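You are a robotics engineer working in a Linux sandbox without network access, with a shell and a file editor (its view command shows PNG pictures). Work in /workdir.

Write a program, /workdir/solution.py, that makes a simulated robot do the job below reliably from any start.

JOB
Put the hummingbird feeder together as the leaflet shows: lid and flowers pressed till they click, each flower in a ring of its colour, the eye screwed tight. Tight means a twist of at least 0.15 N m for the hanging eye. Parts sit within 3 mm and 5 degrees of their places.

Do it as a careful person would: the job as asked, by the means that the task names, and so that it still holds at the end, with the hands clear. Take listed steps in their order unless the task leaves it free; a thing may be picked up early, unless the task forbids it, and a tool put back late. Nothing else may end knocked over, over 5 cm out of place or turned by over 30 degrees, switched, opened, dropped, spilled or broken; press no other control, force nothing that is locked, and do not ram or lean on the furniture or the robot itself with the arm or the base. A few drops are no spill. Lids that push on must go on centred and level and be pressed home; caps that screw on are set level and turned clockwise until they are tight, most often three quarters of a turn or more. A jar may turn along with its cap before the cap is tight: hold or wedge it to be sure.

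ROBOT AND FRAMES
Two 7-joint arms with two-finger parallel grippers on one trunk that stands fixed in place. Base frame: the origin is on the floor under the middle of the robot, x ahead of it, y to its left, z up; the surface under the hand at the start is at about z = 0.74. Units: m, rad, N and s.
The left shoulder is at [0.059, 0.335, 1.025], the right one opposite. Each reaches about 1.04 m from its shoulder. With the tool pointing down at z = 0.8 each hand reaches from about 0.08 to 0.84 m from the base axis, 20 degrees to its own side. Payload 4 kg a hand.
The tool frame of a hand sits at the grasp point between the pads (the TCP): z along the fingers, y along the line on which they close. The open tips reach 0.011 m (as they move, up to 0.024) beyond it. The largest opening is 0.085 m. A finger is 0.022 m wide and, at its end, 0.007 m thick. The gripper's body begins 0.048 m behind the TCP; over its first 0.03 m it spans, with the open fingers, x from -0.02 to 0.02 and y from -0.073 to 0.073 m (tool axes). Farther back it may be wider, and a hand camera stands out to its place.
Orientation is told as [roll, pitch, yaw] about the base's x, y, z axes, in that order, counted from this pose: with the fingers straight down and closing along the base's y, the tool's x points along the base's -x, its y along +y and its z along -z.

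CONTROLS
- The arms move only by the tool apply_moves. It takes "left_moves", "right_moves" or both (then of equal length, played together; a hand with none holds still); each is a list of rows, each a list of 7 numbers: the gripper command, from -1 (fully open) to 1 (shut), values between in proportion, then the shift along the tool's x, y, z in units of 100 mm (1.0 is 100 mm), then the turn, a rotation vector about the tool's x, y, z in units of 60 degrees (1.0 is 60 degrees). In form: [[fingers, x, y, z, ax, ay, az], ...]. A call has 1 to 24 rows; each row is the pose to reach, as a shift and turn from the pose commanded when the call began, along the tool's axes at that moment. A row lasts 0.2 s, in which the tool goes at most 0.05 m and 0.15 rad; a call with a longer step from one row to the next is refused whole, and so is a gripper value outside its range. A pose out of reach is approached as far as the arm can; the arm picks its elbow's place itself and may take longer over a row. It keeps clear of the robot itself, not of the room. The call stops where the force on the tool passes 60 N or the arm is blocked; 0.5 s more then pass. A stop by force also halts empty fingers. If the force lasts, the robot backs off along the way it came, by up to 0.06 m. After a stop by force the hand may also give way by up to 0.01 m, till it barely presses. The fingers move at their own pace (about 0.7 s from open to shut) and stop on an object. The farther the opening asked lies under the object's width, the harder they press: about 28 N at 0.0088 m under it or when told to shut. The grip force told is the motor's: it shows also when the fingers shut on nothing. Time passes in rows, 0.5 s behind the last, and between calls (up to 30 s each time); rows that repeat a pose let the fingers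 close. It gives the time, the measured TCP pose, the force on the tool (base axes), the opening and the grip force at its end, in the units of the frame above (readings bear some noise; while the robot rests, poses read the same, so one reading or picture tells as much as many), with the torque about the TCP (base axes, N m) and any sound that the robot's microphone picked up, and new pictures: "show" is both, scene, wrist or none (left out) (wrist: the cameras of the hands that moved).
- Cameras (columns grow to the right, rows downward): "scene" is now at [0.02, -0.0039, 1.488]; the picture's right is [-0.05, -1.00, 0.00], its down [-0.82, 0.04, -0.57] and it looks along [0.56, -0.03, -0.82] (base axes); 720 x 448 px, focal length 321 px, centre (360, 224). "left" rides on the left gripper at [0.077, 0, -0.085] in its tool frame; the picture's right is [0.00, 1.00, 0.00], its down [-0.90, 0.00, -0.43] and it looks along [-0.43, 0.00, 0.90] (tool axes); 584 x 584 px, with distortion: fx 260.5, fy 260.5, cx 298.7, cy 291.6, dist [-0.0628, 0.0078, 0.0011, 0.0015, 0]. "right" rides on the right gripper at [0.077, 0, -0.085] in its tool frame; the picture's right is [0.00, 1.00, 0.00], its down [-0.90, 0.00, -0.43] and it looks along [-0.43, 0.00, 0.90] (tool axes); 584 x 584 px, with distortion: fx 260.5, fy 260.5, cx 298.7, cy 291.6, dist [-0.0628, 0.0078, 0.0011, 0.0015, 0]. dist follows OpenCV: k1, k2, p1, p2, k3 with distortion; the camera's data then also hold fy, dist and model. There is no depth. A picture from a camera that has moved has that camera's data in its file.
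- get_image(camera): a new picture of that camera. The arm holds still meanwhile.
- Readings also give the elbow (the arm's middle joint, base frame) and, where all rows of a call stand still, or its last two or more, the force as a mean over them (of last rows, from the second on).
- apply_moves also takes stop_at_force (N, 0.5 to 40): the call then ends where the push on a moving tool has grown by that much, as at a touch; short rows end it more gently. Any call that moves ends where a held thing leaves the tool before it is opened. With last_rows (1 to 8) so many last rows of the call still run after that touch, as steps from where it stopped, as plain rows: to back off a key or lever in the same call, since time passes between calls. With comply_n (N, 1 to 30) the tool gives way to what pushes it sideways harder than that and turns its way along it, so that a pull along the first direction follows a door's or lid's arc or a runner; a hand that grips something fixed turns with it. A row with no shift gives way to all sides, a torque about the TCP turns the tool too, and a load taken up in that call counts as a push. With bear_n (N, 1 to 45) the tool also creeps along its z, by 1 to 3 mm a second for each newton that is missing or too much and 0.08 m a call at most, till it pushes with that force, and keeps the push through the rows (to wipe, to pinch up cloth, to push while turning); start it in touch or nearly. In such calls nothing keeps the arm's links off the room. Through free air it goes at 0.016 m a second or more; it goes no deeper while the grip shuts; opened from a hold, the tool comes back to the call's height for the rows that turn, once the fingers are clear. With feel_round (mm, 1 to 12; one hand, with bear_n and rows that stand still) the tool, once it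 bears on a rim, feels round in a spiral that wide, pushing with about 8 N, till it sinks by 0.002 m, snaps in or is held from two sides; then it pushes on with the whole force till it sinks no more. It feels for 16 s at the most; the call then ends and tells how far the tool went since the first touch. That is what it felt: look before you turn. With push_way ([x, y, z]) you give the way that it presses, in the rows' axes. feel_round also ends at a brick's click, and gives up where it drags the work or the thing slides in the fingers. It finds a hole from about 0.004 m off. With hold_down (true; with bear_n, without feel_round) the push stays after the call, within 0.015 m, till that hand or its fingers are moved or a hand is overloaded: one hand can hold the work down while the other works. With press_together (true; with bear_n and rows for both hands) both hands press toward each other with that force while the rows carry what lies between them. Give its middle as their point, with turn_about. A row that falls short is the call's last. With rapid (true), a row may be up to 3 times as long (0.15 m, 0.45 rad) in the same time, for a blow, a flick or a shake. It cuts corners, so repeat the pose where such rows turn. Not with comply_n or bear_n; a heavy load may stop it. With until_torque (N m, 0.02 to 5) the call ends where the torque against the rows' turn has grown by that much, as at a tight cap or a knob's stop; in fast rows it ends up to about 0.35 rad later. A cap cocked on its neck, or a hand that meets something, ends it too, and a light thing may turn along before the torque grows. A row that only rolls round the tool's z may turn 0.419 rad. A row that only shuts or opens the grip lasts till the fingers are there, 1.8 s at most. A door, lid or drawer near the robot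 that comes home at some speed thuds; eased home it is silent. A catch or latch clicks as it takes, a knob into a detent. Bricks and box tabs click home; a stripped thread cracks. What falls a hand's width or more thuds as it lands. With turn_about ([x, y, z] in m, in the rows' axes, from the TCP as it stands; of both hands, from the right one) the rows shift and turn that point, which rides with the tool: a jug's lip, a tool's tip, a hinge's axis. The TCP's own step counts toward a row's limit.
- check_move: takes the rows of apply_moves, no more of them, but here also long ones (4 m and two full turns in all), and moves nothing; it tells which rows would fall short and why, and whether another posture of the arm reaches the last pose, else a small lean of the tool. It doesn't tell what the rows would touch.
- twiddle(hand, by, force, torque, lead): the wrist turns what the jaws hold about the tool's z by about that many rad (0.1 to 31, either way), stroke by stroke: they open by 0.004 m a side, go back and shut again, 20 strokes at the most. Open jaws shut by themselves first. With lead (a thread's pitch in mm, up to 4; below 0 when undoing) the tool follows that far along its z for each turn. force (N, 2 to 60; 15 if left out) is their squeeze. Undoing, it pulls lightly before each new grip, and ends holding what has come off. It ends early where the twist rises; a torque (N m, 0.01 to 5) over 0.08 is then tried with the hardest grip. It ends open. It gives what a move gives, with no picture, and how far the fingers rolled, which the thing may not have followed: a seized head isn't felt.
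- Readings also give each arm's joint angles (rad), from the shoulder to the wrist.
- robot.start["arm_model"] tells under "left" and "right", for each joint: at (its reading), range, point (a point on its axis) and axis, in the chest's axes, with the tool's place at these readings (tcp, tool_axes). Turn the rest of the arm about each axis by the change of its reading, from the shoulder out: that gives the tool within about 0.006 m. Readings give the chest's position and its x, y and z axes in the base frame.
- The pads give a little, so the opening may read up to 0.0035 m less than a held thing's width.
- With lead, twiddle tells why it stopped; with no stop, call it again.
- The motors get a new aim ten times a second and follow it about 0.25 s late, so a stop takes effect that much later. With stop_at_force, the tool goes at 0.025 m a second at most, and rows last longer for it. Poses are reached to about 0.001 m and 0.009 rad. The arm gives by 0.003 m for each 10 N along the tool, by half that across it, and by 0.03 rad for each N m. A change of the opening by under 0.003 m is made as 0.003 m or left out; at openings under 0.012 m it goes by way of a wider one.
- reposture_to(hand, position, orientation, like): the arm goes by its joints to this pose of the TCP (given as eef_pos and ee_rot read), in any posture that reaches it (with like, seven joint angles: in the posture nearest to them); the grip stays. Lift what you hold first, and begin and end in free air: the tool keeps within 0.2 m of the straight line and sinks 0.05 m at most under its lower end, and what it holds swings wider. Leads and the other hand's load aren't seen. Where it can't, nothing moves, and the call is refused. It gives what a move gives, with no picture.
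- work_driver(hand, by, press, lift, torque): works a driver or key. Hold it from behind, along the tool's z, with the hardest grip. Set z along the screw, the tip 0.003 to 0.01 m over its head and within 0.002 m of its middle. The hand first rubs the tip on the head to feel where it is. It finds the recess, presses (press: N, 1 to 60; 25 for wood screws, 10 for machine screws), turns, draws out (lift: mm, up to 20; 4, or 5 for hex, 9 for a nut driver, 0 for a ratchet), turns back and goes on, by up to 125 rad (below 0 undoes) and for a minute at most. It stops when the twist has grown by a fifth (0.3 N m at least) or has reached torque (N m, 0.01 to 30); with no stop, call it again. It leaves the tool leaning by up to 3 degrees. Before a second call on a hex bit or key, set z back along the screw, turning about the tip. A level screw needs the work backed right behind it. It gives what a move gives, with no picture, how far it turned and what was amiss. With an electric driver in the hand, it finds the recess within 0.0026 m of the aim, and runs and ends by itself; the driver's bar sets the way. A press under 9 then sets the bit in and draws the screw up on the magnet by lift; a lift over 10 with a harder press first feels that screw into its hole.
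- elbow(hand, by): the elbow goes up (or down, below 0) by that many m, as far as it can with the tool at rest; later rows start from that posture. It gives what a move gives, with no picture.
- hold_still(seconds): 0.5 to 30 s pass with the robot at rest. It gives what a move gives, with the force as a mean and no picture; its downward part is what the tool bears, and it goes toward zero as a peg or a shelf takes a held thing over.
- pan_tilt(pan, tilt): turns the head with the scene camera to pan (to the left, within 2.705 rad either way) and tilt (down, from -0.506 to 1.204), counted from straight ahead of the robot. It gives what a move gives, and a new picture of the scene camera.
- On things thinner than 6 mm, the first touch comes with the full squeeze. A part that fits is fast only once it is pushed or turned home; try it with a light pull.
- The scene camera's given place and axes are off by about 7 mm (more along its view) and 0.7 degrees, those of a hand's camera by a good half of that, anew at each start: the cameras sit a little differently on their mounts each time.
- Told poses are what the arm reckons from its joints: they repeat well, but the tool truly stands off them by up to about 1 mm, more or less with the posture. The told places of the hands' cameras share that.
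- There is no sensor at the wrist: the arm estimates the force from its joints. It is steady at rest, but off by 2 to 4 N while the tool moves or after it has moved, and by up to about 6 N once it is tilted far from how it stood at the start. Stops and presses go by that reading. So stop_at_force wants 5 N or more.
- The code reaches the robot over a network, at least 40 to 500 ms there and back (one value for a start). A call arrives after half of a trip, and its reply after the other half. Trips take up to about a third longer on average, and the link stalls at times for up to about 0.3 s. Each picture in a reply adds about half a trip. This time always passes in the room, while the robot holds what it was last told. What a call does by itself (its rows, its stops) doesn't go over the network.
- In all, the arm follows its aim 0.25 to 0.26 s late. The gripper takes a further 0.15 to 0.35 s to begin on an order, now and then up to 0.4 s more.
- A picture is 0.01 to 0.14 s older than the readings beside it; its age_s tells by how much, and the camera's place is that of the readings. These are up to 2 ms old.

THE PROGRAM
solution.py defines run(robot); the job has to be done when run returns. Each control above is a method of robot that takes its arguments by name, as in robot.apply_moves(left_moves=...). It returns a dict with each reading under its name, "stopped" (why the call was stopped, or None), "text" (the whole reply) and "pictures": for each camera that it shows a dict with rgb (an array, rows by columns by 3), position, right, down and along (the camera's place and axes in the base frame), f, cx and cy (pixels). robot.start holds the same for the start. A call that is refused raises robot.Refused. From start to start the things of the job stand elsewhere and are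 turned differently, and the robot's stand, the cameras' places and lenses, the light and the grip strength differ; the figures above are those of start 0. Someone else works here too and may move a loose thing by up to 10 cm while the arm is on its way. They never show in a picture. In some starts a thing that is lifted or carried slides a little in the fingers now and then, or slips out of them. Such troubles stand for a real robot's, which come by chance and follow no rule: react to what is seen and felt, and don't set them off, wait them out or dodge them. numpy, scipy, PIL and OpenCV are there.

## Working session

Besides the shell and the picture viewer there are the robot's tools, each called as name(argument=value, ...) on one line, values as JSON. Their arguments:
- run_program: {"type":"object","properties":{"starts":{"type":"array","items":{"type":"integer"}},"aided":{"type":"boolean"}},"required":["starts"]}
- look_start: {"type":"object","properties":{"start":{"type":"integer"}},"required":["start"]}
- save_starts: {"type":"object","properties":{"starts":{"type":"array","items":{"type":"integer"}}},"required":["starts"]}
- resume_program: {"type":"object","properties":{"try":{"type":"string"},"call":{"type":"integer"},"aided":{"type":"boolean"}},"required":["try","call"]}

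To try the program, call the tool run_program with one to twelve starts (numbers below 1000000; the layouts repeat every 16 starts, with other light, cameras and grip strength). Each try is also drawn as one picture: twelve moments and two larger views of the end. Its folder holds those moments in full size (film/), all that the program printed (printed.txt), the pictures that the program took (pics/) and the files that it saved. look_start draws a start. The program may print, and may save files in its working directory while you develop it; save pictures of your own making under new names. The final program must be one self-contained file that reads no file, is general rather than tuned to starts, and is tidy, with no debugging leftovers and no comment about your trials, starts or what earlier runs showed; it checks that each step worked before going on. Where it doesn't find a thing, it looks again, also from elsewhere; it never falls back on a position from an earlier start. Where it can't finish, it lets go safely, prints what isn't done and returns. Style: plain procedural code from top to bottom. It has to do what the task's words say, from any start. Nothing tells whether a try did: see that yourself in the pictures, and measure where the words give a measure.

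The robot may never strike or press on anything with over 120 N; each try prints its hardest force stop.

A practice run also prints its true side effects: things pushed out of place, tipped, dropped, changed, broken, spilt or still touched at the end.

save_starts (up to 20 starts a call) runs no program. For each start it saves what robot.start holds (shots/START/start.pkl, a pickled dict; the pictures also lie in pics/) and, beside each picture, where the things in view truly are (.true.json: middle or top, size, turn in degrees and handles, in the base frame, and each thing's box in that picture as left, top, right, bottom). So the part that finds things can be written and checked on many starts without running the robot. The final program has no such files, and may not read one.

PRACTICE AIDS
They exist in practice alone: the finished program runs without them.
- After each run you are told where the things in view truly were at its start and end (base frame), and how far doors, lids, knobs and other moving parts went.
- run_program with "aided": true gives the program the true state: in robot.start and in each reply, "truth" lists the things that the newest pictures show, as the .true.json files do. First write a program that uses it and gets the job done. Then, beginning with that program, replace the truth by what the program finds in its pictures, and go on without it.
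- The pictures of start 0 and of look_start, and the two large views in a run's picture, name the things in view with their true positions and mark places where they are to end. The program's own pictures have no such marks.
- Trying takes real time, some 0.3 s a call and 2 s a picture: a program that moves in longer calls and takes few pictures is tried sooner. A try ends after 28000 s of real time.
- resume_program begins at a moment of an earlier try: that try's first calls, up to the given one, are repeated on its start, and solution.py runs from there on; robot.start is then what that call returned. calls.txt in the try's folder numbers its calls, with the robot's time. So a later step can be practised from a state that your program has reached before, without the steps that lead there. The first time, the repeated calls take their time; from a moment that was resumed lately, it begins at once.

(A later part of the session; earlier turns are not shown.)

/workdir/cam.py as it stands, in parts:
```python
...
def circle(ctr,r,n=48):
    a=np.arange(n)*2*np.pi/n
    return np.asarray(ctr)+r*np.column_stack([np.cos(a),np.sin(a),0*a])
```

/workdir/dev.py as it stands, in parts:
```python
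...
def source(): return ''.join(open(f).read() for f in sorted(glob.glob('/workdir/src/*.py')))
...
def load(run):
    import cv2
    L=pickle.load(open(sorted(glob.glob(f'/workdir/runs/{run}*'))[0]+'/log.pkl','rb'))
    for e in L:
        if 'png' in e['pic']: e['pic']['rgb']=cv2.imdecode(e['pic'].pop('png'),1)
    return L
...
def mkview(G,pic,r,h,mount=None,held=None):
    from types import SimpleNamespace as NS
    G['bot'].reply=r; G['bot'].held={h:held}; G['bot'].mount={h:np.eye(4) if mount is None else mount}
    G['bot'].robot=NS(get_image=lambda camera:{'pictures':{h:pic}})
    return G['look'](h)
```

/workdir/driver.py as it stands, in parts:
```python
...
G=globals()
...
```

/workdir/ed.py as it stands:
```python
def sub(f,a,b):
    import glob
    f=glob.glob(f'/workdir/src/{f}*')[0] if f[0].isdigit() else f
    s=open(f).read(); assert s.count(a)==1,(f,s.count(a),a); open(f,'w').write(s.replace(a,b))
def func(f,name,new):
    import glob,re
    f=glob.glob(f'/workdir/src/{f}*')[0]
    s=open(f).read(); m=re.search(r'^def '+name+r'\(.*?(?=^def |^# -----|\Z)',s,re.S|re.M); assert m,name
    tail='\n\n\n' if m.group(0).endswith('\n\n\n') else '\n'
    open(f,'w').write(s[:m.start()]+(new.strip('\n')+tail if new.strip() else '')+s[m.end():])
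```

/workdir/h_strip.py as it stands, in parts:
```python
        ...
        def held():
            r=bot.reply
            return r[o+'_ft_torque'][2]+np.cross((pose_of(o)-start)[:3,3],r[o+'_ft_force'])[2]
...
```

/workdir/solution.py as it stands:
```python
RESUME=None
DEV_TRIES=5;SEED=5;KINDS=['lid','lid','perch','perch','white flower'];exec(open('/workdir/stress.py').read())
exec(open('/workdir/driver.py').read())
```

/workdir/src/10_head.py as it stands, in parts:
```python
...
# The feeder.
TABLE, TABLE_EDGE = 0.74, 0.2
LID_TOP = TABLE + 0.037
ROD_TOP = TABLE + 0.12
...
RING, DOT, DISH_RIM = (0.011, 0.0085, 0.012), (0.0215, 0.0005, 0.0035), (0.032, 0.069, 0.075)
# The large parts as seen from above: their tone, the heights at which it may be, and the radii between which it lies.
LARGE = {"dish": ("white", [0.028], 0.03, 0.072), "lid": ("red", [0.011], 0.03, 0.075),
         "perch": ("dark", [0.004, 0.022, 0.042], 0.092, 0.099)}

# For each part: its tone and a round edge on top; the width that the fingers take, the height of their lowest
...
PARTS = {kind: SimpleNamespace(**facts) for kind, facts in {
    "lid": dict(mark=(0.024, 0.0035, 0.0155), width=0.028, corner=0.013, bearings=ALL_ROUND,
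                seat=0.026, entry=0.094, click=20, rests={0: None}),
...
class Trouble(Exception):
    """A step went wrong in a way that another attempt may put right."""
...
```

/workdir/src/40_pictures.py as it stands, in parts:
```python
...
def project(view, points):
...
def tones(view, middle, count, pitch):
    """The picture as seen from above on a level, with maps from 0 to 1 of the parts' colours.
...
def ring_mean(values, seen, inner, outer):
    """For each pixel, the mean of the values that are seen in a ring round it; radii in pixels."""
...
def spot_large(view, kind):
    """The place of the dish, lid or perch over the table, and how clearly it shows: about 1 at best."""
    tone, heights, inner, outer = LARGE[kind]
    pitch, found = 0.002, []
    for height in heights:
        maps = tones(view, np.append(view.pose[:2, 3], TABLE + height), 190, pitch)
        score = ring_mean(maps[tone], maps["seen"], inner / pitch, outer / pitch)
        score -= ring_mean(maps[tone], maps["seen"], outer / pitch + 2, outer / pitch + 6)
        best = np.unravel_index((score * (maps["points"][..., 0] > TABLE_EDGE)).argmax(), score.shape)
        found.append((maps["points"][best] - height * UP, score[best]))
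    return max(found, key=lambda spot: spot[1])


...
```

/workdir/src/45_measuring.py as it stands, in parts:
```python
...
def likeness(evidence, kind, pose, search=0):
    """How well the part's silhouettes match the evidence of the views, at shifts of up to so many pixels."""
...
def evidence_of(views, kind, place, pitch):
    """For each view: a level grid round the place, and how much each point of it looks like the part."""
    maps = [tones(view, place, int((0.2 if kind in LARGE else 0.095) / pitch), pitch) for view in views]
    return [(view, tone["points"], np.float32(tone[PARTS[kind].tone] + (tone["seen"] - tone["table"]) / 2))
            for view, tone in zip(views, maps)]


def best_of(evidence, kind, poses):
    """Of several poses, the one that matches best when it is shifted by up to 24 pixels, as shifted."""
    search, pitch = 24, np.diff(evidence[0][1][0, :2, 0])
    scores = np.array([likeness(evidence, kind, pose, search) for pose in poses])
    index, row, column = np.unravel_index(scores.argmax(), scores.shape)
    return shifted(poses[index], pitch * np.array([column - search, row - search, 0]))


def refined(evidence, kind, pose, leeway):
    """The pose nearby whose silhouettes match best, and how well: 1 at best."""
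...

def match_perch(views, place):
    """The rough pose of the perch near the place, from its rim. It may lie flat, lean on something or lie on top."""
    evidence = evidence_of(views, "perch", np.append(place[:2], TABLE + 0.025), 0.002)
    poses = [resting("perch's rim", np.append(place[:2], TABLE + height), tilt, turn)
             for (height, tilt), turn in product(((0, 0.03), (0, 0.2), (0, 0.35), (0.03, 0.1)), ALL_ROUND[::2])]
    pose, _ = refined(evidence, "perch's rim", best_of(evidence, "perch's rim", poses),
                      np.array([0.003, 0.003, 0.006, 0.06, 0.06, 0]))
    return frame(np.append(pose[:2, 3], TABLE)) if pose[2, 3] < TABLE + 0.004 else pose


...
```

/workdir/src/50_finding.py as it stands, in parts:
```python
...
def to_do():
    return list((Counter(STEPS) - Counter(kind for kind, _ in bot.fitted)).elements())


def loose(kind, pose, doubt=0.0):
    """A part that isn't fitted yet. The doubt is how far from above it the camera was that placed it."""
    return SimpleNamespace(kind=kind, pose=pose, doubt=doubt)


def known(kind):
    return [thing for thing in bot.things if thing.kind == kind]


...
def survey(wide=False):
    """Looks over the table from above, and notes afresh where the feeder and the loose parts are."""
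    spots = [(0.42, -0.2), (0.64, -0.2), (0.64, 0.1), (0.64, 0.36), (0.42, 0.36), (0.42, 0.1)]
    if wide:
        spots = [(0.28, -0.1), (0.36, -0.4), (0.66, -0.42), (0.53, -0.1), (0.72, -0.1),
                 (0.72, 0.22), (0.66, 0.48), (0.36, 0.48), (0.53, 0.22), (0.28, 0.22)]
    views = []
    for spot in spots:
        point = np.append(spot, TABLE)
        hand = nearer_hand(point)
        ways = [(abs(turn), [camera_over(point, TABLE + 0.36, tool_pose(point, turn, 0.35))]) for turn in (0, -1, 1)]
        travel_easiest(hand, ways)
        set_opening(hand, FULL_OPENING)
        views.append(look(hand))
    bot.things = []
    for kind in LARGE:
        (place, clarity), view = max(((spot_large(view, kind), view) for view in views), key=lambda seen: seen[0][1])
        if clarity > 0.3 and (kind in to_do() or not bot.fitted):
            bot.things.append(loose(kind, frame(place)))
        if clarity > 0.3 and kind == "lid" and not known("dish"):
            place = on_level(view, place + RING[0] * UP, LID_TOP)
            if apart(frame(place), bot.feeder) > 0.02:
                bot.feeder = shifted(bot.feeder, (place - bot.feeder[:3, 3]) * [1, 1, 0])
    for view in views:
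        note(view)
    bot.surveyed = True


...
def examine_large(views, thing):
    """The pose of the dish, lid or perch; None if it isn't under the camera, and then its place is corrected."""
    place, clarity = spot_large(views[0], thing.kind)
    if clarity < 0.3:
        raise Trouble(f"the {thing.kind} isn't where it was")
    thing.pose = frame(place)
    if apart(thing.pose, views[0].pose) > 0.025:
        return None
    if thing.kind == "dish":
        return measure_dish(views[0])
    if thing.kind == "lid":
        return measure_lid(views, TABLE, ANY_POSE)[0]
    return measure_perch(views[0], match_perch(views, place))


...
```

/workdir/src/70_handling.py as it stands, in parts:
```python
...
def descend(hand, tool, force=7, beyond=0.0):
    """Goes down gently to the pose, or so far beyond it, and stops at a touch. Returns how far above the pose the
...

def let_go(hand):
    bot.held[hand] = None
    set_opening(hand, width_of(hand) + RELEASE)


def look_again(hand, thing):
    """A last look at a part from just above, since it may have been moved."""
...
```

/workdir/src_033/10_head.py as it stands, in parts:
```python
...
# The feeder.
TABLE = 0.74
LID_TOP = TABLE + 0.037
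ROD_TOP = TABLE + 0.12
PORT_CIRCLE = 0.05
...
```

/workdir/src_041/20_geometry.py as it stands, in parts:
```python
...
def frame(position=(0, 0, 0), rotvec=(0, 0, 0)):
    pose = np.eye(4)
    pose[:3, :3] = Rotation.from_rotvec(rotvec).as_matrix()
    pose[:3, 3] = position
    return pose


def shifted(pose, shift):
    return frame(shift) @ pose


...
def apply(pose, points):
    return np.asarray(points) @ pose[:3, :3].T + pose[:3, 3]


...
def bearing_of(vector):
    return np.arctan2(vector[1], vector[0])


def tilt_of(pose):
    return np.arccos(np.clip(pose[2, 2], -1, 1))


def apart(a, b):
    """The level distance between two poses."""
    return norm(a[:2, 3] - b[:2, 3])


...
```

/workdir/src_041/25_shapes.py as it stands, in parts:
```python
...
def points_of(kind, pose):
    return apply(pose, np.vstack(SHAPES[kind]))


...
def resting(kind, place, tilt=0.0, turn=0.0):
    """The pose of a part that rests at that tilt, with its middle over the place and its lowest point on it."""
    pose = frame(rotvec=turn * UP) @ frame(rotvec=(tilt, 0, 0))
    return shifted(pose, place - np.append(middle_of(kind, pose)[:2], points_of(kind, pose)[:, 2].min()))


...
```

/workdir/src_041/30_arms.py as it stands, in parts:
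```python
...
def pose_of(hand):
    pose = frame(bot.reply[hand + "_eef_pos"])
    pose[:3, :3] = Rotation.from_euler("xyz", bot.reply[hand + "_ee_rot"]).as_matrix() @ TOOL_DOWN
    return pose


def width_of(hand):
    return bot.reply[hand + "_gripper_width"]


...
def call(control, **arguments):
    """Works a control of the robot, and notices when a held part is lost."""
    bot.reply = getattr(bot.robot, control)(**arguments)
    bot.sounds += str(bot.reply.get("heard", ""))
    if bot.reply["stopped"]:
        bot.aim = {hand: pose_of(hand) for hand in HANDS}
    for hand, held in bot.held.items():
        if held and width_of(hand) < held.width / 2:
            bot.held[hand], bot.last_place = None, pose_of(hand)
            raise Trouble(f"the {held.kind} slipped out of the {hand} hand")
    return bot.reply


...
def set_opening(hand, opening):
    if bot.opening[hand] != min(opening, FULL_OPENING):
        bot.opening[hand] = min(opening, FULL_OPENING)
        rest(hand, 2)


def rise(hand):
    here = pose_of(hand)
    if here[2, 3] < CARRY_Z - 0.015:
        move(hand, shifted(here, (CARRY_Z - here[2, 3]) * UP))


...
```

View /workdir/pics/a.png

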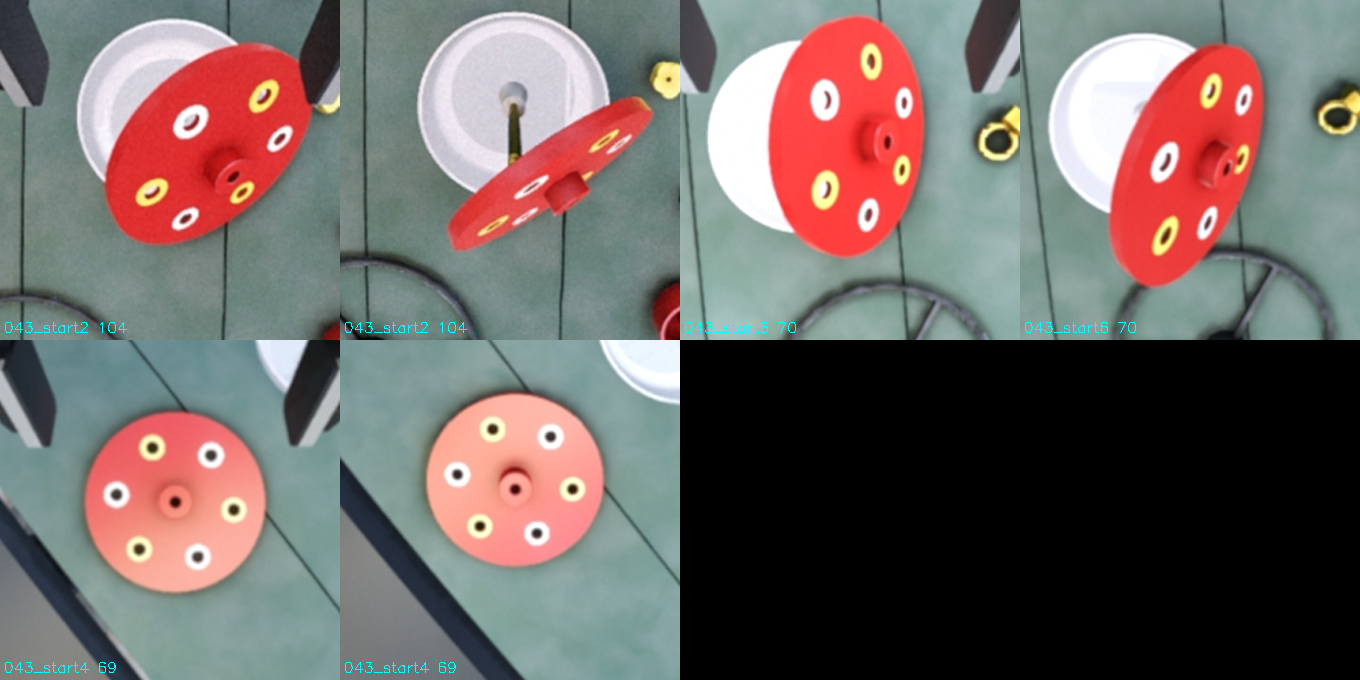

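```bash
cd /workdir && cp -r src src_043 && cat dev.py && cat ed.py && cat res.sh && cat driver.py && cat stress.py
```

```text
import glob,pickle,time,json,os
import numpy as np
np.set_printoptions(precision=4,suppress=True,linewidth=170)
def source(): return ''.join(open(f).read() for f in sorted(glob.glob('/workdir/src/*.py')))
class Proxy:
    def __init__(s,robot,verbose=1):
        s._r=robot; s.start=robot.start; s.Refused=robot.Refused; s.log=[]; s.trace=[]; s.last=robot.start; s.verbose=verbose; s.n=0; s.tag=''; s.extra=lambda h:{}
    def __getattr__(s,name):
        f=getattr(s._r,name)
        def g(**kw):
            s.n+=1
            try: r=f(**kw)
            except s.Refused as e:
                s.n-=1; print('      REFUSED',name,str(e)[:300],{k:np.round(v,2).tolist() for k,v in kw.items() if k in('position','like')},s.last.get(str(kw.get('hand'))+'_joint angles')); raise
            if 'left_eef_pos' in r: s.last=r; s.trace.append((s.n,name,s.tag,{k:v for k,v in r.items() if k.endswith(('elbow','angles','eef_pos','ee_rot'))}))
            for c,p in (r.get('pictures') or {}).items():
                s.log.append(dict(n=s.n,tag=s.tag,h=c,pic=p,r={k:v for k,v in s.last.items() if k not in('pictures','text','arm_model','truth')},truth=r.get('truth'),**s.extra(c)))
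            if name!='get_image' and name!='check_move':
                h=kw.get('hand') or ('left' if 'left_moves' in kw else 'right')
                extra={k:v for k,v in r.items() if k not in s.start and 'joints allow' not in k and 'mean force' not in k and k not in('pictures','truth') and not k.startswith('stopped') and 'still pressing' not in k and 'hardest press' not in k and 'stops so far' not in k}
                if s.verbose>1 or (s.verbose and (r['stopped'] or extra)):
                    opt={k:v for k,v in kw.items() if k in('stop_at_force','bear_n','feel_round','until_torque')}
                    print(f"    #{s.n} {r['clock']:.1f} {name[:5]} {h[0]} p",r[h+'_eef_pos'],'F',r[h+'_ft_force'],'w',r[h+'_gripper_width'],r[h+'_grasp_force'],opt or '',(r['stopped'] or '').replace('the force on the tool changed by as much as was asked','FORCE').split('; the commanded')[0][:130],extra or '')
            return r
        return g
    def save(s):
        import cv2
        for e in s.log:
            if 'rgb' in e['pic']:
                p=dict(e['pic']); p['png']=cv2.imencode('.png',p.pop('rgb'))[1]; e['pic']=p
        pickle.dump(s.log,open('log.pkl','wb')); pickle.dump(s.trace,open('trace.pkl','wb'))
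def load(run):
    import cv2
    L=pickle.load(open(sorted(glob.glob(f'/workdir/runs/{run}*'))[0]+'/log.pkl','rb'))
    for e in L:
        if 'png' in e['pic']: e['pic']['rgb']=cv2.imdecode(e['pic'].pop('png'),1)
    return L
NAMES={'feeder dish':'dish','red feeder lid':'lid','yellow feeder flower':'yellow flower','white feeder flower':'white flower','perch ring':'perch','spacer tube':'spacer','ant moat':'moat','hanging eye':'eye'}
def mkview(G,pic,r,h,mount=None,held=None):
    from types import SimpleNamespace as NS
    G['bot'].reply=r; G['bot'].held={h:held}; G['bot'].mount={h:np.eye(4) if mount is None else mount}
    G['bot'].robot=NS(get_image=lambda camera:{'pictures':{h:pic}})
    return G['look'](h)
def sub(f,a,b):
    import glob
    f=glob.glob(f'/workdir/src/{f}*')[0] if f[0].isdigit() else f
    s=open(f).read(); assert s.count(a)==1,(f,s.count(a),a); open(f,'w').write(s.replace(a,b))
def func(f,name,new):
    import glob,re
    f=glob.glob(f'/workdir/src/{f}*')[0]
    s=open(f).read(); m=re.search(r'^def '+name+r'\(.*?(?=^def |^# -----|\Z)',s,re.S|re.M); assert m,name
    tail='\n\n\n' if m.group(0).endswith('\n\n\n') else '\n'
    open(f,'w').write(s[:m.start()]+(new.strip('\n')+tail if new.strip() else '')+s[m.end():])
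#!/bin/bash
# res.sh RUN STATE CALL [extra]
if [ "$1" = none ]; then printf "RESUME=None\n$2\nexec(open('/workdir/driver.py').read())\n" > /workdir/solution.py
else printf "RESUME='$(ls -d /workdir/runs/$1*)/state_$2.pkl'\nCALL=${3:-$2}\n$4\nexec(open('/workdir/driver.py').read())\n" > /workdir/solution.py; fi
cat /workdir/solution.py
# development driver: runs the program with logging and comparisons against the truth
import copy,traceback,os
exec(open('/workdir/dev.py').read())
exec(source())
_run=run
TRIES=globals().get('DEV_TRIES',TRIES)
G=globals()
def _truth(kind,near=None):
    for e in P.log[::-1][:3]:
        T=[t for t in e['truth'] or [] if NAMES.get(t['name'])==kind]
        if T: return min(T,key=lambda t:norm(np.array(t['centre'])-near)) if near is not None else T[0]
def _cmp(kind,pose):
    c=apply(pose,np.array([0,0,(np.vstack(SHAPES[kind])[:,2].max())/2]))
    t=_truth(kind,c); s=f"{kind} at {c.round(3)} tilt {np.degrees(tilt_of(pose)):.0f} turn {np.degrees(bearing_of(pose[:3,0])):.0f}"
    if t: s+=f" | err {((c-t['centre'])*1000).round(1)} true tilt {t['tilt']} yaw {t['yaw']}"
    return s
def _d(tool): return 'b%d l%d'%(np.degrees(bearing_of(tool[:3,0])),np.degrees(np.arcsin(tool[2,0])))
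def _wrap(name,after=None,before=None,tag=None):
    f=G[name]
    def g(*a,**k):
        old=P.tag
        if tag: P.tag=tag(*a,**k)
        if before: before(*a,**k)
        try: r=f(*a,**k)
        finally: P.tag=old
        if after:
            try: after(r,*a,**k)
            except Trouble: raise
            except Exception: traceback.print_exc()
        return r
    G[name]=g
class Done(BaseException): pass
def _state(kind):
    st={k:v for k,v in vars(bot).items() if k not in('robot','reply','sides')}
    pickle.dump(st,open(f'state_{P.n}.pkl','wb')); print(f"== #{P.n} t={bot.reply['clock']:.0f} {kind}")
    if len(bot.fitted)>=G.get('UNTIL',99): raise Done
def _examined(r,thing): print('  examine',r,_cmp(thing.kind,thing.pose))
def _ms(r,views,kind,place): print(f'     match {kind} {r[1]:.3f} tilt {np.degrees(tilt_of(r[0])):.0f} z {points_of(kind,r[0])[:,2].min():.4f}')
def _hold(r,hand,view):
    h=bot.held[hand]; print('  held',_cmp(h.kind,pose_of(hand)@h.pose),'moved',((pose_of(hand)@h.pose-pose_of(hand)@G['_h0'])[:3,3]*1000).round(1))
def _drop(where):
    # DROPS: list of (kind, where[, dx, dy, dz]); the fingers open there once, as if the part had slipped
    def f(r,hand,*a,**k):
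        for d in G.get('DROPS',[]):
            if bot.held[hand] and d[0]==bot.held[hand].kind and d[1].replace('near','aim').replace('over','aim')==where:
                G['DROPS'].remove(d)
                if d[1]=='near':  # (kind,'near',radius,bearing offset,height of the foot over the table)
                    p=pose_of(hand)@bot.held[hand].pose; b=bearing_of((p-bot.feeder)[:3,3])+d[3]
                    s=np.append((bot.feeder[:3,3]+d[2]*heading(b))[:2],TABLE+d[4])-p[:3,3]
                    move(hand,shifted(pose_of(hand),s*[1,1,0])); descend(hand,shifted(pose_of(hand),s*[0,0,1]),6)
                elif d[1]=='over':  # from the carrying height, at that radius
                    p=pose_of(hand)@bot.held[hand].pose; b=bearing_of((p-bot.feeder)[:3,3])+d[3]
                    move(hand,shifted(pose_of(hand),(bot.feeder[:3,3]+d[2]*heading(b)-p[:3,3])*[1,1,0]))
                elif len(d)>2: go(hand,nudged(pose_of(hand),np.array((list(d[2:])+[0]*6)[:6],float)))
                print('  DROP',d,pose_of(hand)[:3,3]); h,bot.held[hand]=bot.held[hand],None
                set_opening(hand,h.width+0.006); rest(hand,3); bot.held[hand]=h; set_opening(hand,0); rest(hand,3)
                return
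    return f
def _instrument():
    _wrap('fit',before=_state)
    _wrap('survey',tag=lambda **k:'survey',after=lambda r,**k:print('  survey',k or '',[(t.kind[:6],*t.pose[:2,3].round(2).tolist()) for t in bot.things]))
    _wrap('calibrate',tag=lambda *a:'calibrate',after=lambda r,h,l:print('  mount',h,(bot.mount[h][:3,3]*1000).round(1),(rotvec_of(bot.mount[h])*1000).round(1)))
    _wrap('examine',tag=lambda t:'examine '+t.kind,after=_examined)
    _wrap('match_small',after=_ms)
    _wrap('look_again',tag=lambda h,t:'again '+t.kind,after=lambda r,h,t:print('  again',_cmp(t.kind,t.pose)))
    _wrap('take_hold',before=lambda t,g:print('  pick',g.hand,_d(t.pose@g.pose),'ROUGH'*g.rough,'%.3f'%g.width),after=lambda r,t,g:print('  width',width_of(g.hand)))
    _wrap('aim_at_seat',tag=lambda h:'aim '+bot.held[h].kind,after=lambda r,h:print('  aim',h,_d(r),_cmp('lid',bot.feeder) if bot.fitted else _cmp('dish',shifted(bot.feeder,-.026*UP))))
    _wrap('measure_hold',before=lambda h,v:G.update(_h0=bot.held[h].pose),after=_hold)
    _wrap('lower',after=lambda r,*a:print(f'  lower above {r*1000:.1f}'))
    _wrap('find_on_feeder',tag=lambda k,n:'confirm '+k,after=lambda r,k,n:print('  on feeder',r is not None and _cmp(k,r),''.join(str(int(bot.ports.get(p,2))) for p in range(6))))
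    _wrap('press_home',tag=lambda *a:'press',after=lambda r,*a:print('  press',r))
    _wrap('shift_feeder',tag=lambda *a:'shift',before=lambda b:print('  SHIFT',round(np.degrees(b))))
    _wrap('follow_perch',after=lambda r,v:print('  askew %.1f'%np.degrees(bot.askew)))
    _wrap('pinch_and_move',before=lambda p,w,*a:print('  PINCH',p,w))
    _wrap('pass_on',tag=lambda *a:'pass')
    _wrap('carry_to',after=lambda r,h,t:r or print('     CARRY FAILED',h,straight_way(h,t) is not None,pose_of(h)[:3,3],t[:3,3],_d(pose_of(h)),_d(t),bot.reply[h+'_joint angles']))
    _wrap('roll',after=lambda r,h,a,*x,**k:a>0 and G.setdefault('_tw',[]).append(('STOP ' if r else '' if a<.06 else '|')+'%.2f'%bot.reply[h+'_ft_torque'][2]))
    _wrap('half_turn',after=lambda r,h,i:(G.setdefault('_st',[]).append(' '.join(G.pop('_tw'))),r and print('  strokes',len(G['_st']),' '.join(G.pop('_st')),'w',width_of(h))))
    _wrap('rise',after=_drop('rise')); _wrap('aim_at_seat',after=_drop('aim')); _wrap('lower',after=_drop('lower')); _wrap('carry_to',after=_drop('carry'))
    if 'HOOK' in G: HOOK()
def _final():
    for e in P.log[::-1][:1]:
        T={}
        for t in e['truth'] or []:
            if t['name'] in NAMES: T.setdefault(NAMES[t['name']],[]).append(t)
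        if 'lid' in T:
            l=T['lid'][0]; print('FINAL',[(k[:3],round(1000*norm(np.subtract(t['centre'],l['centre'])[:2])),round(1000*t['centre'][2]),t['tilt'],*([round(wrapped(t['yaw']-l['yaw'],120))] if k=='perch' else [])) for k in T for t in T[k]])
def run(robot):
    global P
    import sys
    out=sys.stdout; sys.stdout=open('log.txt','w',buffering=1)
    if 'SETUP' in G: SETUP(np.random.default_rng(int(abs(robot.start['left_eef_pos'][0]*1e4+robot.start['right_eef_pos'][1]*1e7+robot.start['pictures']['scene']['f']*1e3))+G.get('SEED',0)))
    P=Proxy(robot,globals().get('VERBOSE',1)); P.n=globals().get('CALL',0)
    P.extra=lambda h:dict(mount=bot.mount.get(h),held=copy.deepcopy(bot.held.get(h)),feeder=bot.feeder)
    _instrument()
    try:
        if RESUME:
            vars(bot).update(askew=0.,last_place=np.eye(4),sides=cycle(np.radians([0, 180, 90, 270])))
            vars(bot).update(pickle.load(open(RESUME,'rb')),robot=P,reply=robot.start)
            if 'left_eef_pos' not in robot.start: bot.reply=P.hold_still(seconds=0.5)
            if 'LAST' in G: bot.last_place=frame(LAST)
            G.get('MAIN',assemble)()
        else: _run(P)
    except Done: pass
    finally:
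        _final(); print('cpu',time.process_time(),'clock',P.last['clock'],'calls',P.n); P.save()
        sys.stdout=out; L=open('log.txt').read().split('\n')
        print(sum('Trouble' in l for l in L),'troubles;',*[l for l in L if 'complete' in l or 'Not done' in l])
# one kind is dropped again and again; each drop gets a fresh allowance of tries
def SETUP(rng):
    G['rng']=rng
    kind=G.get('KIND') or str(rng.choice(G.get('KINDS',['yellow flower','white flower','spacer','moat','eye','perch','lid'])))
    G['DROPS']=[(kind,'over',float(rng.uniform(*G.get('RADII',(0.0,0.2) if kind in('lid','perch') else (0.01,0.14)))),float(rng.uniform(-1.5,1.5))) for _ in range(G.get('NDROP',4))]
    print('planned',G['DROPS'])
def MAIN():
    mish=0; seen=None
    while to_do():
        key=(len(bot.fitted),len(G['DROPS']))
        if key!=seen: seen,mish=key,0
        if mish>=TRIES: break
        if not G['DROPS'] and G.get('STOP_AFTER',True) and G['_kind'] not in to_do(): break
        kind=to_do()[0]
        if not any(bot.held.values()) and tried(fit,kind): print(f'The {kind} is in place.')
        else: mish+=1; tried(recover)
    tried(withdraw)
    print('stress', 'FAILED, Not done' if mish>=TRIES else 'complete', G['_kind'], 'drops left',len(G['DROPS']))
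def HOOK():
    G['assemble']=MAIN; G['_kind']=G['DROPS'][0][0]
```

```bash
cd /workdir && python3 - <<'E'
from ed import *
sub('30','''            bot.held[hand], bot.last_place = None, pose_of(hand)
            raise''','''            bot.last_place = pose_of(hand)
            let_go(hand)  # the fingers may have shut on the rod instead
            raise''')
func('70','let_go','')
sub('30','''def rise(hand):''','''def let_go(hand):
    bot.held[hand] = None
    set_opening(hand, width_of(hand) + RELEASE)


def rise(hand):''')
E
cat > t_dish.py <<'E'
import sys
from dev import *
from multiprocessing import Pool
exec(source())
def job(run):
    L=load(run); out=[]; cur=[]
    for i,e in enumerate(L+[dict(tag='')]):
        if e['tag']=='survey': cur.append(e)
        elif cur:
            vs=[mkview(globals(),c['pic'],c['r'],c['h'],c.get('mount')) for c in cur]
            row=[]
            for kind in ('dish','lid','perch'):
                S=[]
                for v in vs:
                    try: S.append(spot_large(v,kind))
                    except Trouble: pass
                p,c=max(S,key=lambda s:s[1]); row.append('%s %.2f (%.2f %.2f)'%(kind,c,p[0],p[1]))
            out.append(f'{run} {i} '+' '.join(row)); cur=[]
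            if len(out)>=int(sys.argv[1]): break
    return '\n'.join(out)
with Pool(8) as p: print('\n'.join(p.map(job,sys.argv[2:])))
E
nproc; python3 t_dish.py 3 041_start{0,1,2,3,4,5,6,7,8,9,10,11} 2>&1 | tail -40;  python3 t_dish.py 12 043_start3 | tail -5
```

```text
2
041_start0 6 dish 0.86 (0.51 0.01) lid 0.90 (0.42 0.21) perch 0.86 (0.56 -0.29)
041_start0 40 dish 0.47 (0.94 -0.24) lid 0.76 (0.51 -0.01) perch 0.84 (0.56 -0.29)
041_start0 102 dish 0.46 (0.94 -0.24) lid 0.66 (0.52 -0.01) perch 0.60 (0.51 -0.00)
041_start1 6 dish 1.00 (0.47 -0.04) lid 0.88 (0.47 0.23) perch 0.77 (0.46 -0.29)
041_start1 25 dish 1.00 (0.47 -0.04) lid 0.90 (0.48 0.15) perch 0.81 (0.46 -0.29)
041_start1 73 dish 0.51 (0.94 0.13) lid 0.52 (0.48 -0.05) perch 0.77 (0.46 -0.29)
041_start2 6 dish 0.97 (0.49 -0.02) lid 0.88 (0.55 0.25) perch 0.77 (0.37 -0.26)
041_start2 41 dish 0.48 (0.87 -0.00) lid 0.64 (0.48 -0.01) perch 0.81 (0.37 -0.26)
041_start2 59 dish 0.49 (0.95 0.18) lid 0.60 (0.49 -0.02) perch 0.72 (0.37 -0.26)
041_start3 6 dish 0.78 (0.51 0.13) lid 0.89 (0.41 0.31) perch 0.71 (0.46 -0.17)
041_start3 25 dish 0.85 (0.51 0.12) lid 0.89 (0.41 0.31) perch 0.74 (0.46 -0.17)
041_start3 72 dish 0.51 (0.88 -0.55) lid 0.82 (0.52 0.13) perch 0.81 (0.46 -0.17)
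041_start4 6 dish 0.95 (0.49 -0.03) lid 0.90 (0.40 0.24) perch 0.84 (0.56 -0.29)
041_start4 42 dish 0.45 (0.94 -0.19) lid 0.84 (0.43 -0.10) perch 0.78 (0.56 -0.28)
041_start4 96 dish 0.45 (0.94 -0.19) lid 0.75 (0.43 -0.10) perch 0.52 (0.46 -0.19)
041_start5 6 dish 1.00 (0.45 0.05) lid 0.89 (0.53 0.25) perch 0.86 (0.56 -0.19)
041_start5 42 dish 0.54 (0.90 -0.10) lid 0.82 (0.45 0.05) perch 0.90 (0.56 -0.20)
041_start5 74 dish 0.57 (0.87 0.06) lid 0.75 (0.45 0.05) perch 0.90 (0.56 -0.20)
041_start6 6 dish 1.00 (0.47 0.14) lid 0.86 (0.51 0.42) perch 0.89 (0.51 -0.08)
041_start6 27 dish 1.00 (0.47 0.14) lid 0.84 (0.62 -0.03) perch 0.65 (0.51 -0.08)
041_start6 53 dish 0.49 (0.90 -0.00) lid 0.45 (0.47 0.13) perch 0.85 (0.51 -0.08)
041_start7 6 dish 0.96 (0.55 -0.05) lid 0.89 (0.38 0.12) perch 0.78 (0.38 -0.26)
041_start7 41 dish 0.48 (0.86 -0.12) lid 0.55 (0.56 -0.04) perch 0.80 (0.38 -0.26)
041_start7 102 dish 0.55 (0.94 0.04) lid 0.52 (0.57 -0.05) perch 0.51 (0.56 -0.04)
041_start8 6 dish 0.94 (0.52 -0.05) lid 0.90 (0.43 0.13) perch 0.59 (0.52 -0.30)
041_start8 62 dish 0.47 (0.87 -0.13) lid 0.56 (0.54 -0.05) perch 0.77 (0.52 -0.30)
041_start8 73 dish 0.48 (0.87 -0.13) lid 0.55 (0.54 -0.05) perch 0.77 (0.52 -0.30)
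041_start9 6 dish 0.97 (0.59 -0.06) lid 0.86 (0.42 0.26) perch 0.66 (0.51 -0.30)
041_start9 42 dish 0.46 (0.91 0.15) lid 0.50 (0.59 -0.07) perch 0.77 (0.50 -0.30)
041_start9 81 dish 0.46 (0.91 0.15) lid 0.52 (0.60 -0.05) perch 0.73 (0.50 -0.30)
041_start10 6 dish 0.97 (0.49 -0.07) lid 0.89 (0.50 0.25) perch 0.85 (0.56 -0.32)
041_start10 41 dish 0.51 (0.94 0.06) lid 0.70 (0.49 -0.08) perch 0.74 (0.56 -0.32)
041_start10 52 dish 0.55 (0.93 0.06) lid 0.69 (0.49 -0.08) perch 0.75 (0.56 -0.32)
041_start11 6 dish 0.93 (0.44 -0.03) lid 0.84 (0.51 0.19) perch 0.78 (0.49 -0.26)
041_start11 40 dish 0.51 (0.94 0.13) lid 0.82 (0.43 -0.01) perch 0.82 (0.49 -0.25)
041_start11 51 dish 0.49 (0.94 0.12) lid 0.83 (0.43 -0.02) perch 0.78 (0.49 -0.25)
043_start3 75 dish 0.83 (0.50 0.12) lid 0.89 (0.36 0.00) perch 0.69 (0.46 -0.17)
043_start3 88 dish 0.91 (0.51 0.12) lid 0.83 (0.59 0.01) perch 0.72 (0.46 -0.17)
043_start3 107 dish 0.47 (0.88 -0.55) lid 0.64 (0.62 0.13) perch 0.72 (0.46 -0.17)
043_start3 115 dish 0.41 (0.88 0.17) lid 0.64 (0.62 0.13) perch 0.74 (0.46 -0.17)
043_start3 123 dish 0.51 (0.88 -0.55) lid 0.64 (0.62 0.13) perch 0.76 (0.46 -0.17)
```

```bash
cd /workdir && python3 - <<'E'
from ed import *
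sub('10','TABLE, TABLE_EDGE = 0.74, 0.2\n','TABLE = 0.74\nNEAREST, FARTHEST = 0.2, 0.78  # large parts lie between the table\'s edge and the leaflets\n')
sub('40','''        best = np.unravel_index((score * (maps["points"][..., 0] > TABLE_EDGE)).argmax(), score.shape)
''','''        score *= (NEAREST < maps["points"][..., 0]) & (maps["points"][..., 0] < FARTHEST)
        best = np.unravel_index(score.argmax(), score.shape)
''')
E
sed -i 's/Pool(8)/Pool(2)/' t_dish.py; python3 t_dish.py 3 041_start{0,1,2,3,4,5,6,7,8,9,10,11} 2>&1 | awk '{print $1,$2,$3,$4,$5,$6}' | column -c 160;  python3 t_dish.py 12 043_start3 043_start2 043_start6 | awk '{print $1,$2,$3,$4,$5,$6,$7,$8,$9,$10}' | column -c 160
```

```text
bash: column: command not found
bash: column: command not found
```

```bash
cd /workdir && python3 t_dish.py 3 041_start{0,1,2,3,4,5,6,7,8,9,10,11} 2>&1 | awk '{print $4,$5,$6}' | paste - - - - - -;  python3 t_dish.py 12 043_start3 043_start2 043_start6 | awk '{print $4,$5,$6,$8,$9,$10}' | paste - - - -
```

```text
0.86 (0.51 0.01)	0.31 (0.32 0.67)	0.36 (0.74 0.69)	1.00 (0.47 -0.04)	1.00 (0.47 -0.04)	0.36 (0.72 0.70)
0.97 (0.49 -0.02)	0.36 (0.72 0.69)	0.37 (0.72 0.70)	0.78 (0.51 0.13)	0.85 (0.51 0.12)	0.35 (0.71 0.74)
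0.95 (0.49 -0.03)	0.37 (0.54 0.68)	0.37 (0.32 0.69)	1.00 (0.45 0.05)	0.41 (0.73 0.68)	0.35 (0.74 0.69)
1.00 (0.47 0.14)	1.00 (0.47 0.14)	0.35 (0.71 0.70)	0.96 (0.55 -0.05)	0.30 (0.75 0.66)	0.30 (0.75 0.66)
0.94 (0.52 -0.05)	0.30 (0.20 -0.49)	0.30 (0.76 0.66)	0.97 (0.59 -0.06)	0.36 (0.73 0.69)	0.35 (0.32 0.69)
0.97 (0.49 -0.07)	0.30 (0.54 0.66)	0.30 (0.75 0.66)	0.93 (0.44 -0.03)	0.37 (0.57 0.46)	0.38 (0.72 0.47)
0.79 (0.51 0.12) 0.89 (0.41 0.31)	0.72 (0.51 0.12) 0.77 (0.46 0.02)	0.80 (0.50 0.12) 0.79 (0.41 0.07)	0.82 (0.50 0.12) 0.90 (0.37 -0.00)
0.88 (0.51 0.12) 0.89 (0.36 0.00)	0.83 (0.50 0.12) 0.89 (0.36 0.00)	0.91 (0.51 0.12) 0.83 (0.59 0.01)	0.36 (0.71 0.73) 0.64 (0.62 0.13)
0.36 (0.71 0.74) 0.64 (0.62 0.13)	0.36 (0.71 0.74) 0.64 (0.62 0.13)	0.97 (0.49 -0.02) 0.88 (0.55 0.25)	0.84 (0.49 -0.02) 0.58 (0.52 -0.04)
0.92 (0.49 -0.02) 0.76 (0.50 -0.03)	0.84 (0.49 -0.02) 0.59 (0.52 -0.03)	0.84 (0.49 -0.02) 0.58 (0.52 -0.03)	0.84 (0.49 -0.02) 0.59 (0.52 -0.03)
0.84 (0.49 -0.01) 0.60 (0.52 -0.03)	1.00 (0.47 0.14) 0.86 (0.51 0.42)	0.74 (0.46 0.14) 0.47 (0.49 0.12)	0.74 (0.46 0.14) 0.46 (0.50 0.12)
0.74 (0.46 0.14) 0.48 (0.49 0.12)	0.74 (0.46 0.14) 0.47 (0.49 0.12)	0.74 (0.46 0.14) 0.47 (0.50 0.12)	
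```

```bash
cd /workdir && grep -n "LARGE" src/*.py | cut -c1-170
```

```text
src/10_head.py:53:LARGE = {"dish": ("white", [0.028], 0.03, 0.072), "lid": ("red", [0.011], 0.03, 0.075),
src/40_pictures.py:104:    tone, heights, inner, outer = LARGE[kind]
src/45_measuring.py:180:    maps = [tones(view, place, int((0.2 if kind in LARGE else 0.095) / pitch), pitch) for view in views]
src/50_finding.py:66:    return any(apart(thing.pose, frame(place)) < LARGE[thing.kind][3] + 0.008
src/50_finding.py:67:               for thing in bot.things if thing.kind in LARGE and (thing.kind != "perch" or kind == "spacer"))
src/50_finding.py:97:    for kind in LARGE:
src/50_finding.py:176:        pose = (examine_large if thing.kind in LARGE else examine_small)(views, thing)
src/50_finding.py:177:        if pose is not None or thing.kind not in LARGE:
src/50_finding.py:201:    edge = LARGE["lid" if "perch" in to_do() else "perch"][3]
src/70_handling.py:82:    if thing.kind not in LARGE:
```

```bash
cd /workdir && python3 - <<'E'
from ed import *
sub('10','''# The large parts as seen from above: their tone, the heights at which it may be, and the radii between which it lies.
LARGE = {"dish": ("white", [0.028], 0.03, 0.072), "lid": ("red", [0.011], 0.03, 0.075),
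         "perch": ("dark", [0.004, 0.022, 0.042], 0.092, 0.099)}
''','''# The large parts as seen from above: their tone, the heights at which it may be, the radii between which it lies,
# and how clearly it has to show.
LARGE = {"dish": SimpleNamespace(tone="white", heights=[0.028], inner=0.03, outer=0.072, clarity=0.55),
         "lid": SimpleNamespace(tone="red", heights=[0.011], inner=0.03, outer=0.075, clarity=0.3),
         "perch": SimpleNamespace(tone="dark", heights=[0.004, 0.022, 0.042], inner=0.092, outer=0.099, clarity=0.3)}
''')
sub('10','''    "lid": dict(mark=''','''    "lid": dict(tone="red", mark=''')
sub('40','''    tone, heights, inner, outer = LARGE[kind]
    pitch, found = 0.002, []
    for height in heights:
        maps = tones(view, np.append(view.pose[:2, 3], TABLE + height), 190, pitch)
        score = ring_mean(maps[tone], maps["seen"], inner / pitch, outer / pitch)
        score -= ring_mean(maps[tone], maps["seen"], outer / pitch + 2, outer / pitch + 6)
''','''    part, pitch, found = LARGE[kind], 0.002, []
    for height in part.heights:
        maps = tones(view, np.append(view.pose[:2, 3], TABLE + height), 190, pitch)
        score = ring_mean(maps[part.tone], maps["seen"], part.inner / pitch, part.outer / pitch)
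        score -= ring_mean(maps[part.tone], maps["seen"], part.outer / pitch + 2, part.outer / pitch + 6)
''')
sub('50','LARGE[thing.kind][3] + 0.008','LARGE[thing.kind].outer + 0.008')
sub('50','else "perch"][3]','else "perch"].outer')
sub('50','''        if clarity > 0.3 and (kind in to_do() or not bot.fitted):
            bot.things.append(loose(kind, frame(place)))
        if clarity > 0.3 and kind == "lid" and not known("dish"):
''','''        if clarity < LARGE[kind].clarity:
            continue
        if kind in to_do() or not bot.fitted:
            bot.things.append(loose(kind, frame(place)))
        if kind == "lid" and not known("dish"):
''')
sub('50','''    if clarity < 0.3:
        raise Trouble(f"the {thing.kind} isn't where it was")
    thing.pose = frame(place)
''','''    if clarity < LARGE[thing.kind].clarity:
        raise Trouble(f"the {thing.kind} isn't where it was")
    thing.pose = frame(place)
    if thing.kind == "lid" and apart(thing.pose, bot.feeder) < 0.12:
        pose = match_lid(views, place)
        if tilt_of(pose) > 0.4:
            return pose
''')
sub('45','''def match_perch(views''','''def match_lid(views, place):
    """The rough pose of the lid near the place, from its outline. It may lean on the dish or stand against the rod."""
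    evidence = evidence_of(views, "lid", np.append(place[:2], TABLE + 0.05), 0.002)
    poses = [resting("lid", place, tilt, turn) for tilt, turn in product((0.2, 0.5, 0.8, 1.1), ALL_ROUND)]
    pose = best_of(evidence, "lid", poses)
    for _ in range(2):
        pose, _ = refined(evidence, "lid", pose, np.array([0.004, 0.004, 0.006, 0.08, 0.08, 0]))
    return pose


def match_perch(views''')
E
cat > t_lid.py <<'E'
import sys,cv2
from dev import *
exec(source())
ims=[]
for run_ in sys.argv[1:]:
    L=load(run_); idx=[i for i,e in enumerate(L) if e['tag']=='examine lid']
    for i in idx[3::2][:5]:
        vs=[mkview(globals(),e['pic'],e['r'],e['h'],e.get('mount')) for e in (L[i],L[i-1])]
        place,c=spot_large(vs[0],'lid')
        if apart(frame(place),L[i]['feeder'])>0.13: continue
        t=time.time(); p=match_lid(vs,place); t=time.time()-t
        ev=evidence_of(vs,'lid',np.append(place[:2],TABLE+.05),.002)
        print(run_,i,'c %.2f'%c,apply(p,[0,0,.012]),'tilt %.1f'%np.degrees(tilt_of(p)),'dir %.0f'%np.degrees(bearing_of(p[:3,2])),'low %.4f'%points_of('lid',p)[:,2].min(),'score %.3f'%likeness(ev,'lid',p).max(),'%.1fs'%t)
        if len(ims)<12 and i in idx[3:8]:
          for v,e in zip(vs,(L[i],L[i-1])):
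            u=project(v,p[:3,3]); R=100
            im=cv2.resize(cv2.getRectSubPix(e['pic']['rgb'],(2*R,2*R),tuple(map(float,u)))[:,:,::-1],(340,340),interpolation=cv2.INTER_CUBIC)
            for q in project(v,points_of('lid',p)): cv2.circle(im,tuple(map(int,(q-u+R)*1.7)),1,(255,255,0),-1)
            ims.append(im)
while len(ims)%4: ims.append(ims[0]*0)
cv2.imwrite('pics/a.png',np.vstack([np.hstack(ims[i:i+4]) for i in range(0,len(ims),4)]))
E
python3 t_lid.py 043_start6 043_start2 043_start3
```

```text
043_start6 30 c 0.56 [0.5141 0.1333 0.8085] tilt 52.8 dir -13 low 0.7408 score 0.934 0.6s
043_start6 40 c 0.56 [0.5142 0.1328 0.8082] tilt 52.6 dir -13 low 0.7405 score 0.931 0.5s
043_start6 50 c 0.56 [0.514  0.1331 0.8087] tilt 52.9 dir -13 low 0.7408 score 0.932 0.6s
043_start6 60 c 0.56 [0.514  0.1329 0.8084] tilt 52.8 dir -13 low 0.7406 score 0.932 0.5s
043_start6 70 c 0.56 [0.5139 0.1327 0.8086] tilt 52.7 dir -13 low 0.7409 score 0.932 0.6s
043_start2 30 c 0.57 [ 0.5193 -0.0588  0.8092] tilt 52.8 dir -52 low 0.7414 score 0.897 0.5s
043_start2 32 c 0.54 [ 0.5189 -0.0589  0.809 ] tilt 52.8 dir -51 low 0.7412 score 0.882 0.5s
043_start2 34 c 0.57 [ 0.5193 -0.0583  0.8095] tilt 52.9 dir -52 low 0.7416 score 0.895 0.5s
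043_start2 52 c 0.53 [ 0.5192 -0.0585  0.8098] tilt 52.7 dir -51 low 0.7421 score 0.873 0.6s
043_start2 54 c 0.58 [ 0.5195 -0.0587  0.8085] tilt 52.8 dir -51 low 0.7408 score 0.893 0.5s
043_start3 30 c 0.68 [0.4563 0.0227 0.7709] tilt 14.5 dir -117 low 0.7403 score 0.928 0.5s
043_start3 43 c 0.69 [0.4064 0.0665 0.77  ] tilt 13.9 dir -153 low 0.7400 score 0.923 0.5s
```

View /workdir/pics/a.png

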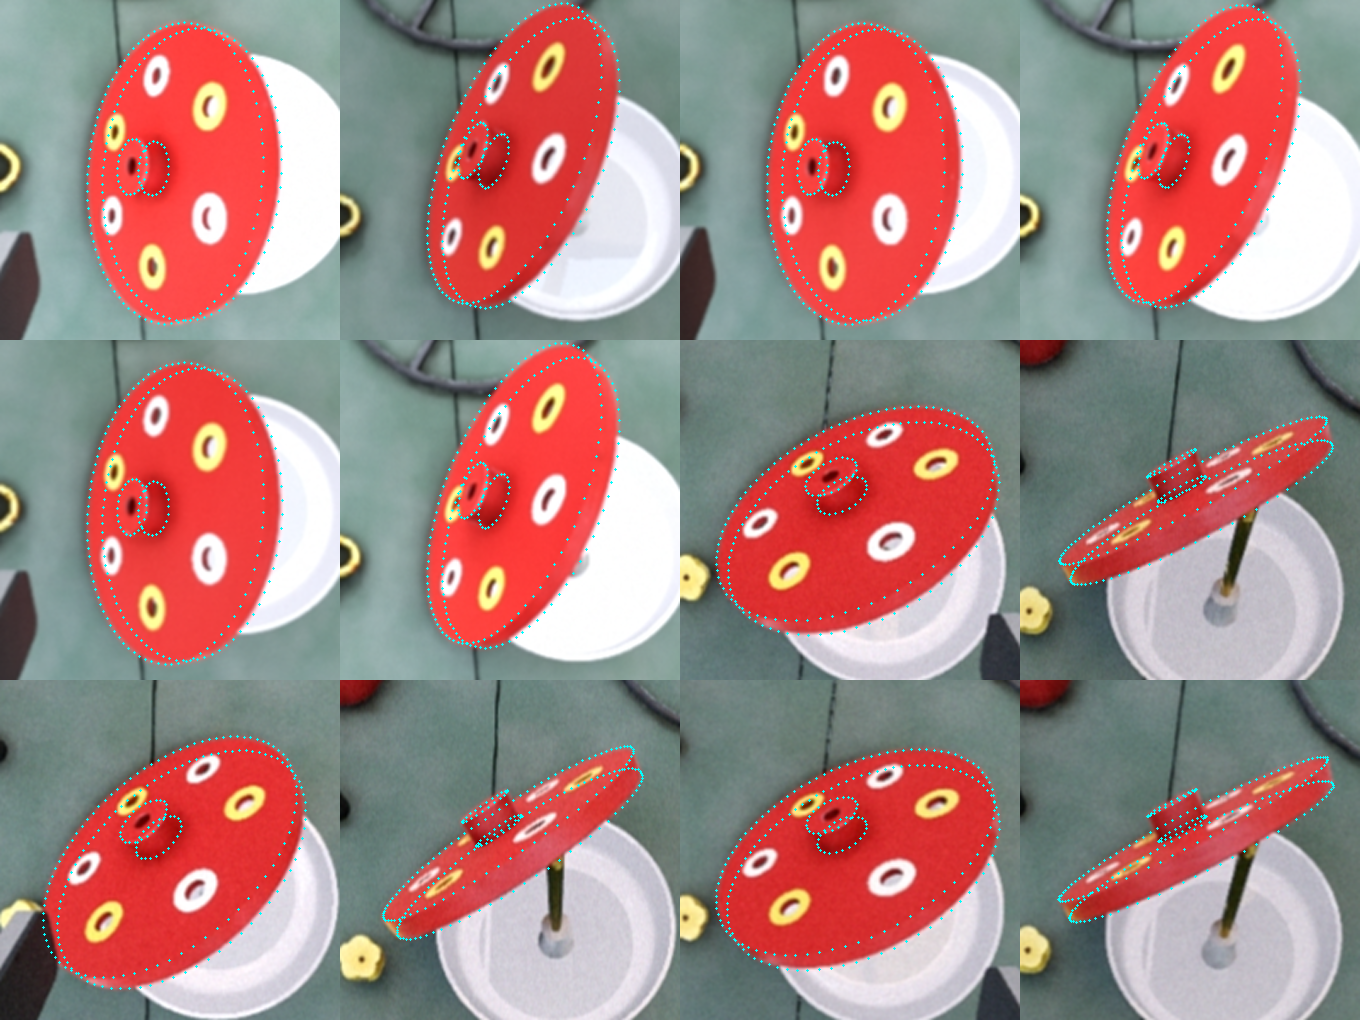

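```bash
cd /workdir && python3 - <<'E'
from ed import *
sub('driver.py',"d[1].replace('near','aim')","d[1].replace('rod','aim').replace('near','aim')")
sub('driver.py',"                elif len(d)>2:","""                elif d[1]=='rod':  # on the way down the rod, at that share of the way from its top
                    part=PARTS[d[0]]; top=ROD_TOP-TABLE-part.seat
                    go(hand,shifted(r,(top+.02)*UP)); go(hand,shifted(r,(top+.007)*UP),tolerance=.0003); descend(hand,shifted(r,top*(1-d[2])*UP))
                elif len(d)>2:""")
sub('45','"""The rough pose of the lid near the place, from its outline.','"""The pose of the lid near the place, from its outline.')
E
cat > rod.py <<'E'
def SETUP(rng):
    u=lambda a,b:float(rng.uniform(a,b))
    G['DROPS']=[('lid','over',u(.012,.075),u(-1.5,1.5)),('lid','rod',u(.1,.8)),('perch','rod',u(.1,.8)),('spacer','over',u(.01,.08),u(-1.5,1.5)),('spacer','rod',u(.1,.9)),('moat','rod',u(.1,.9))]
    print('planned',G['DROPS'])
E
./res.sh none "exec(open('/workdir/rod.py').read())"
```

```text
RESUME=None
exec(open('/workdir/rod.py').read())
exec(open('/workdir/driver.py').read())
```

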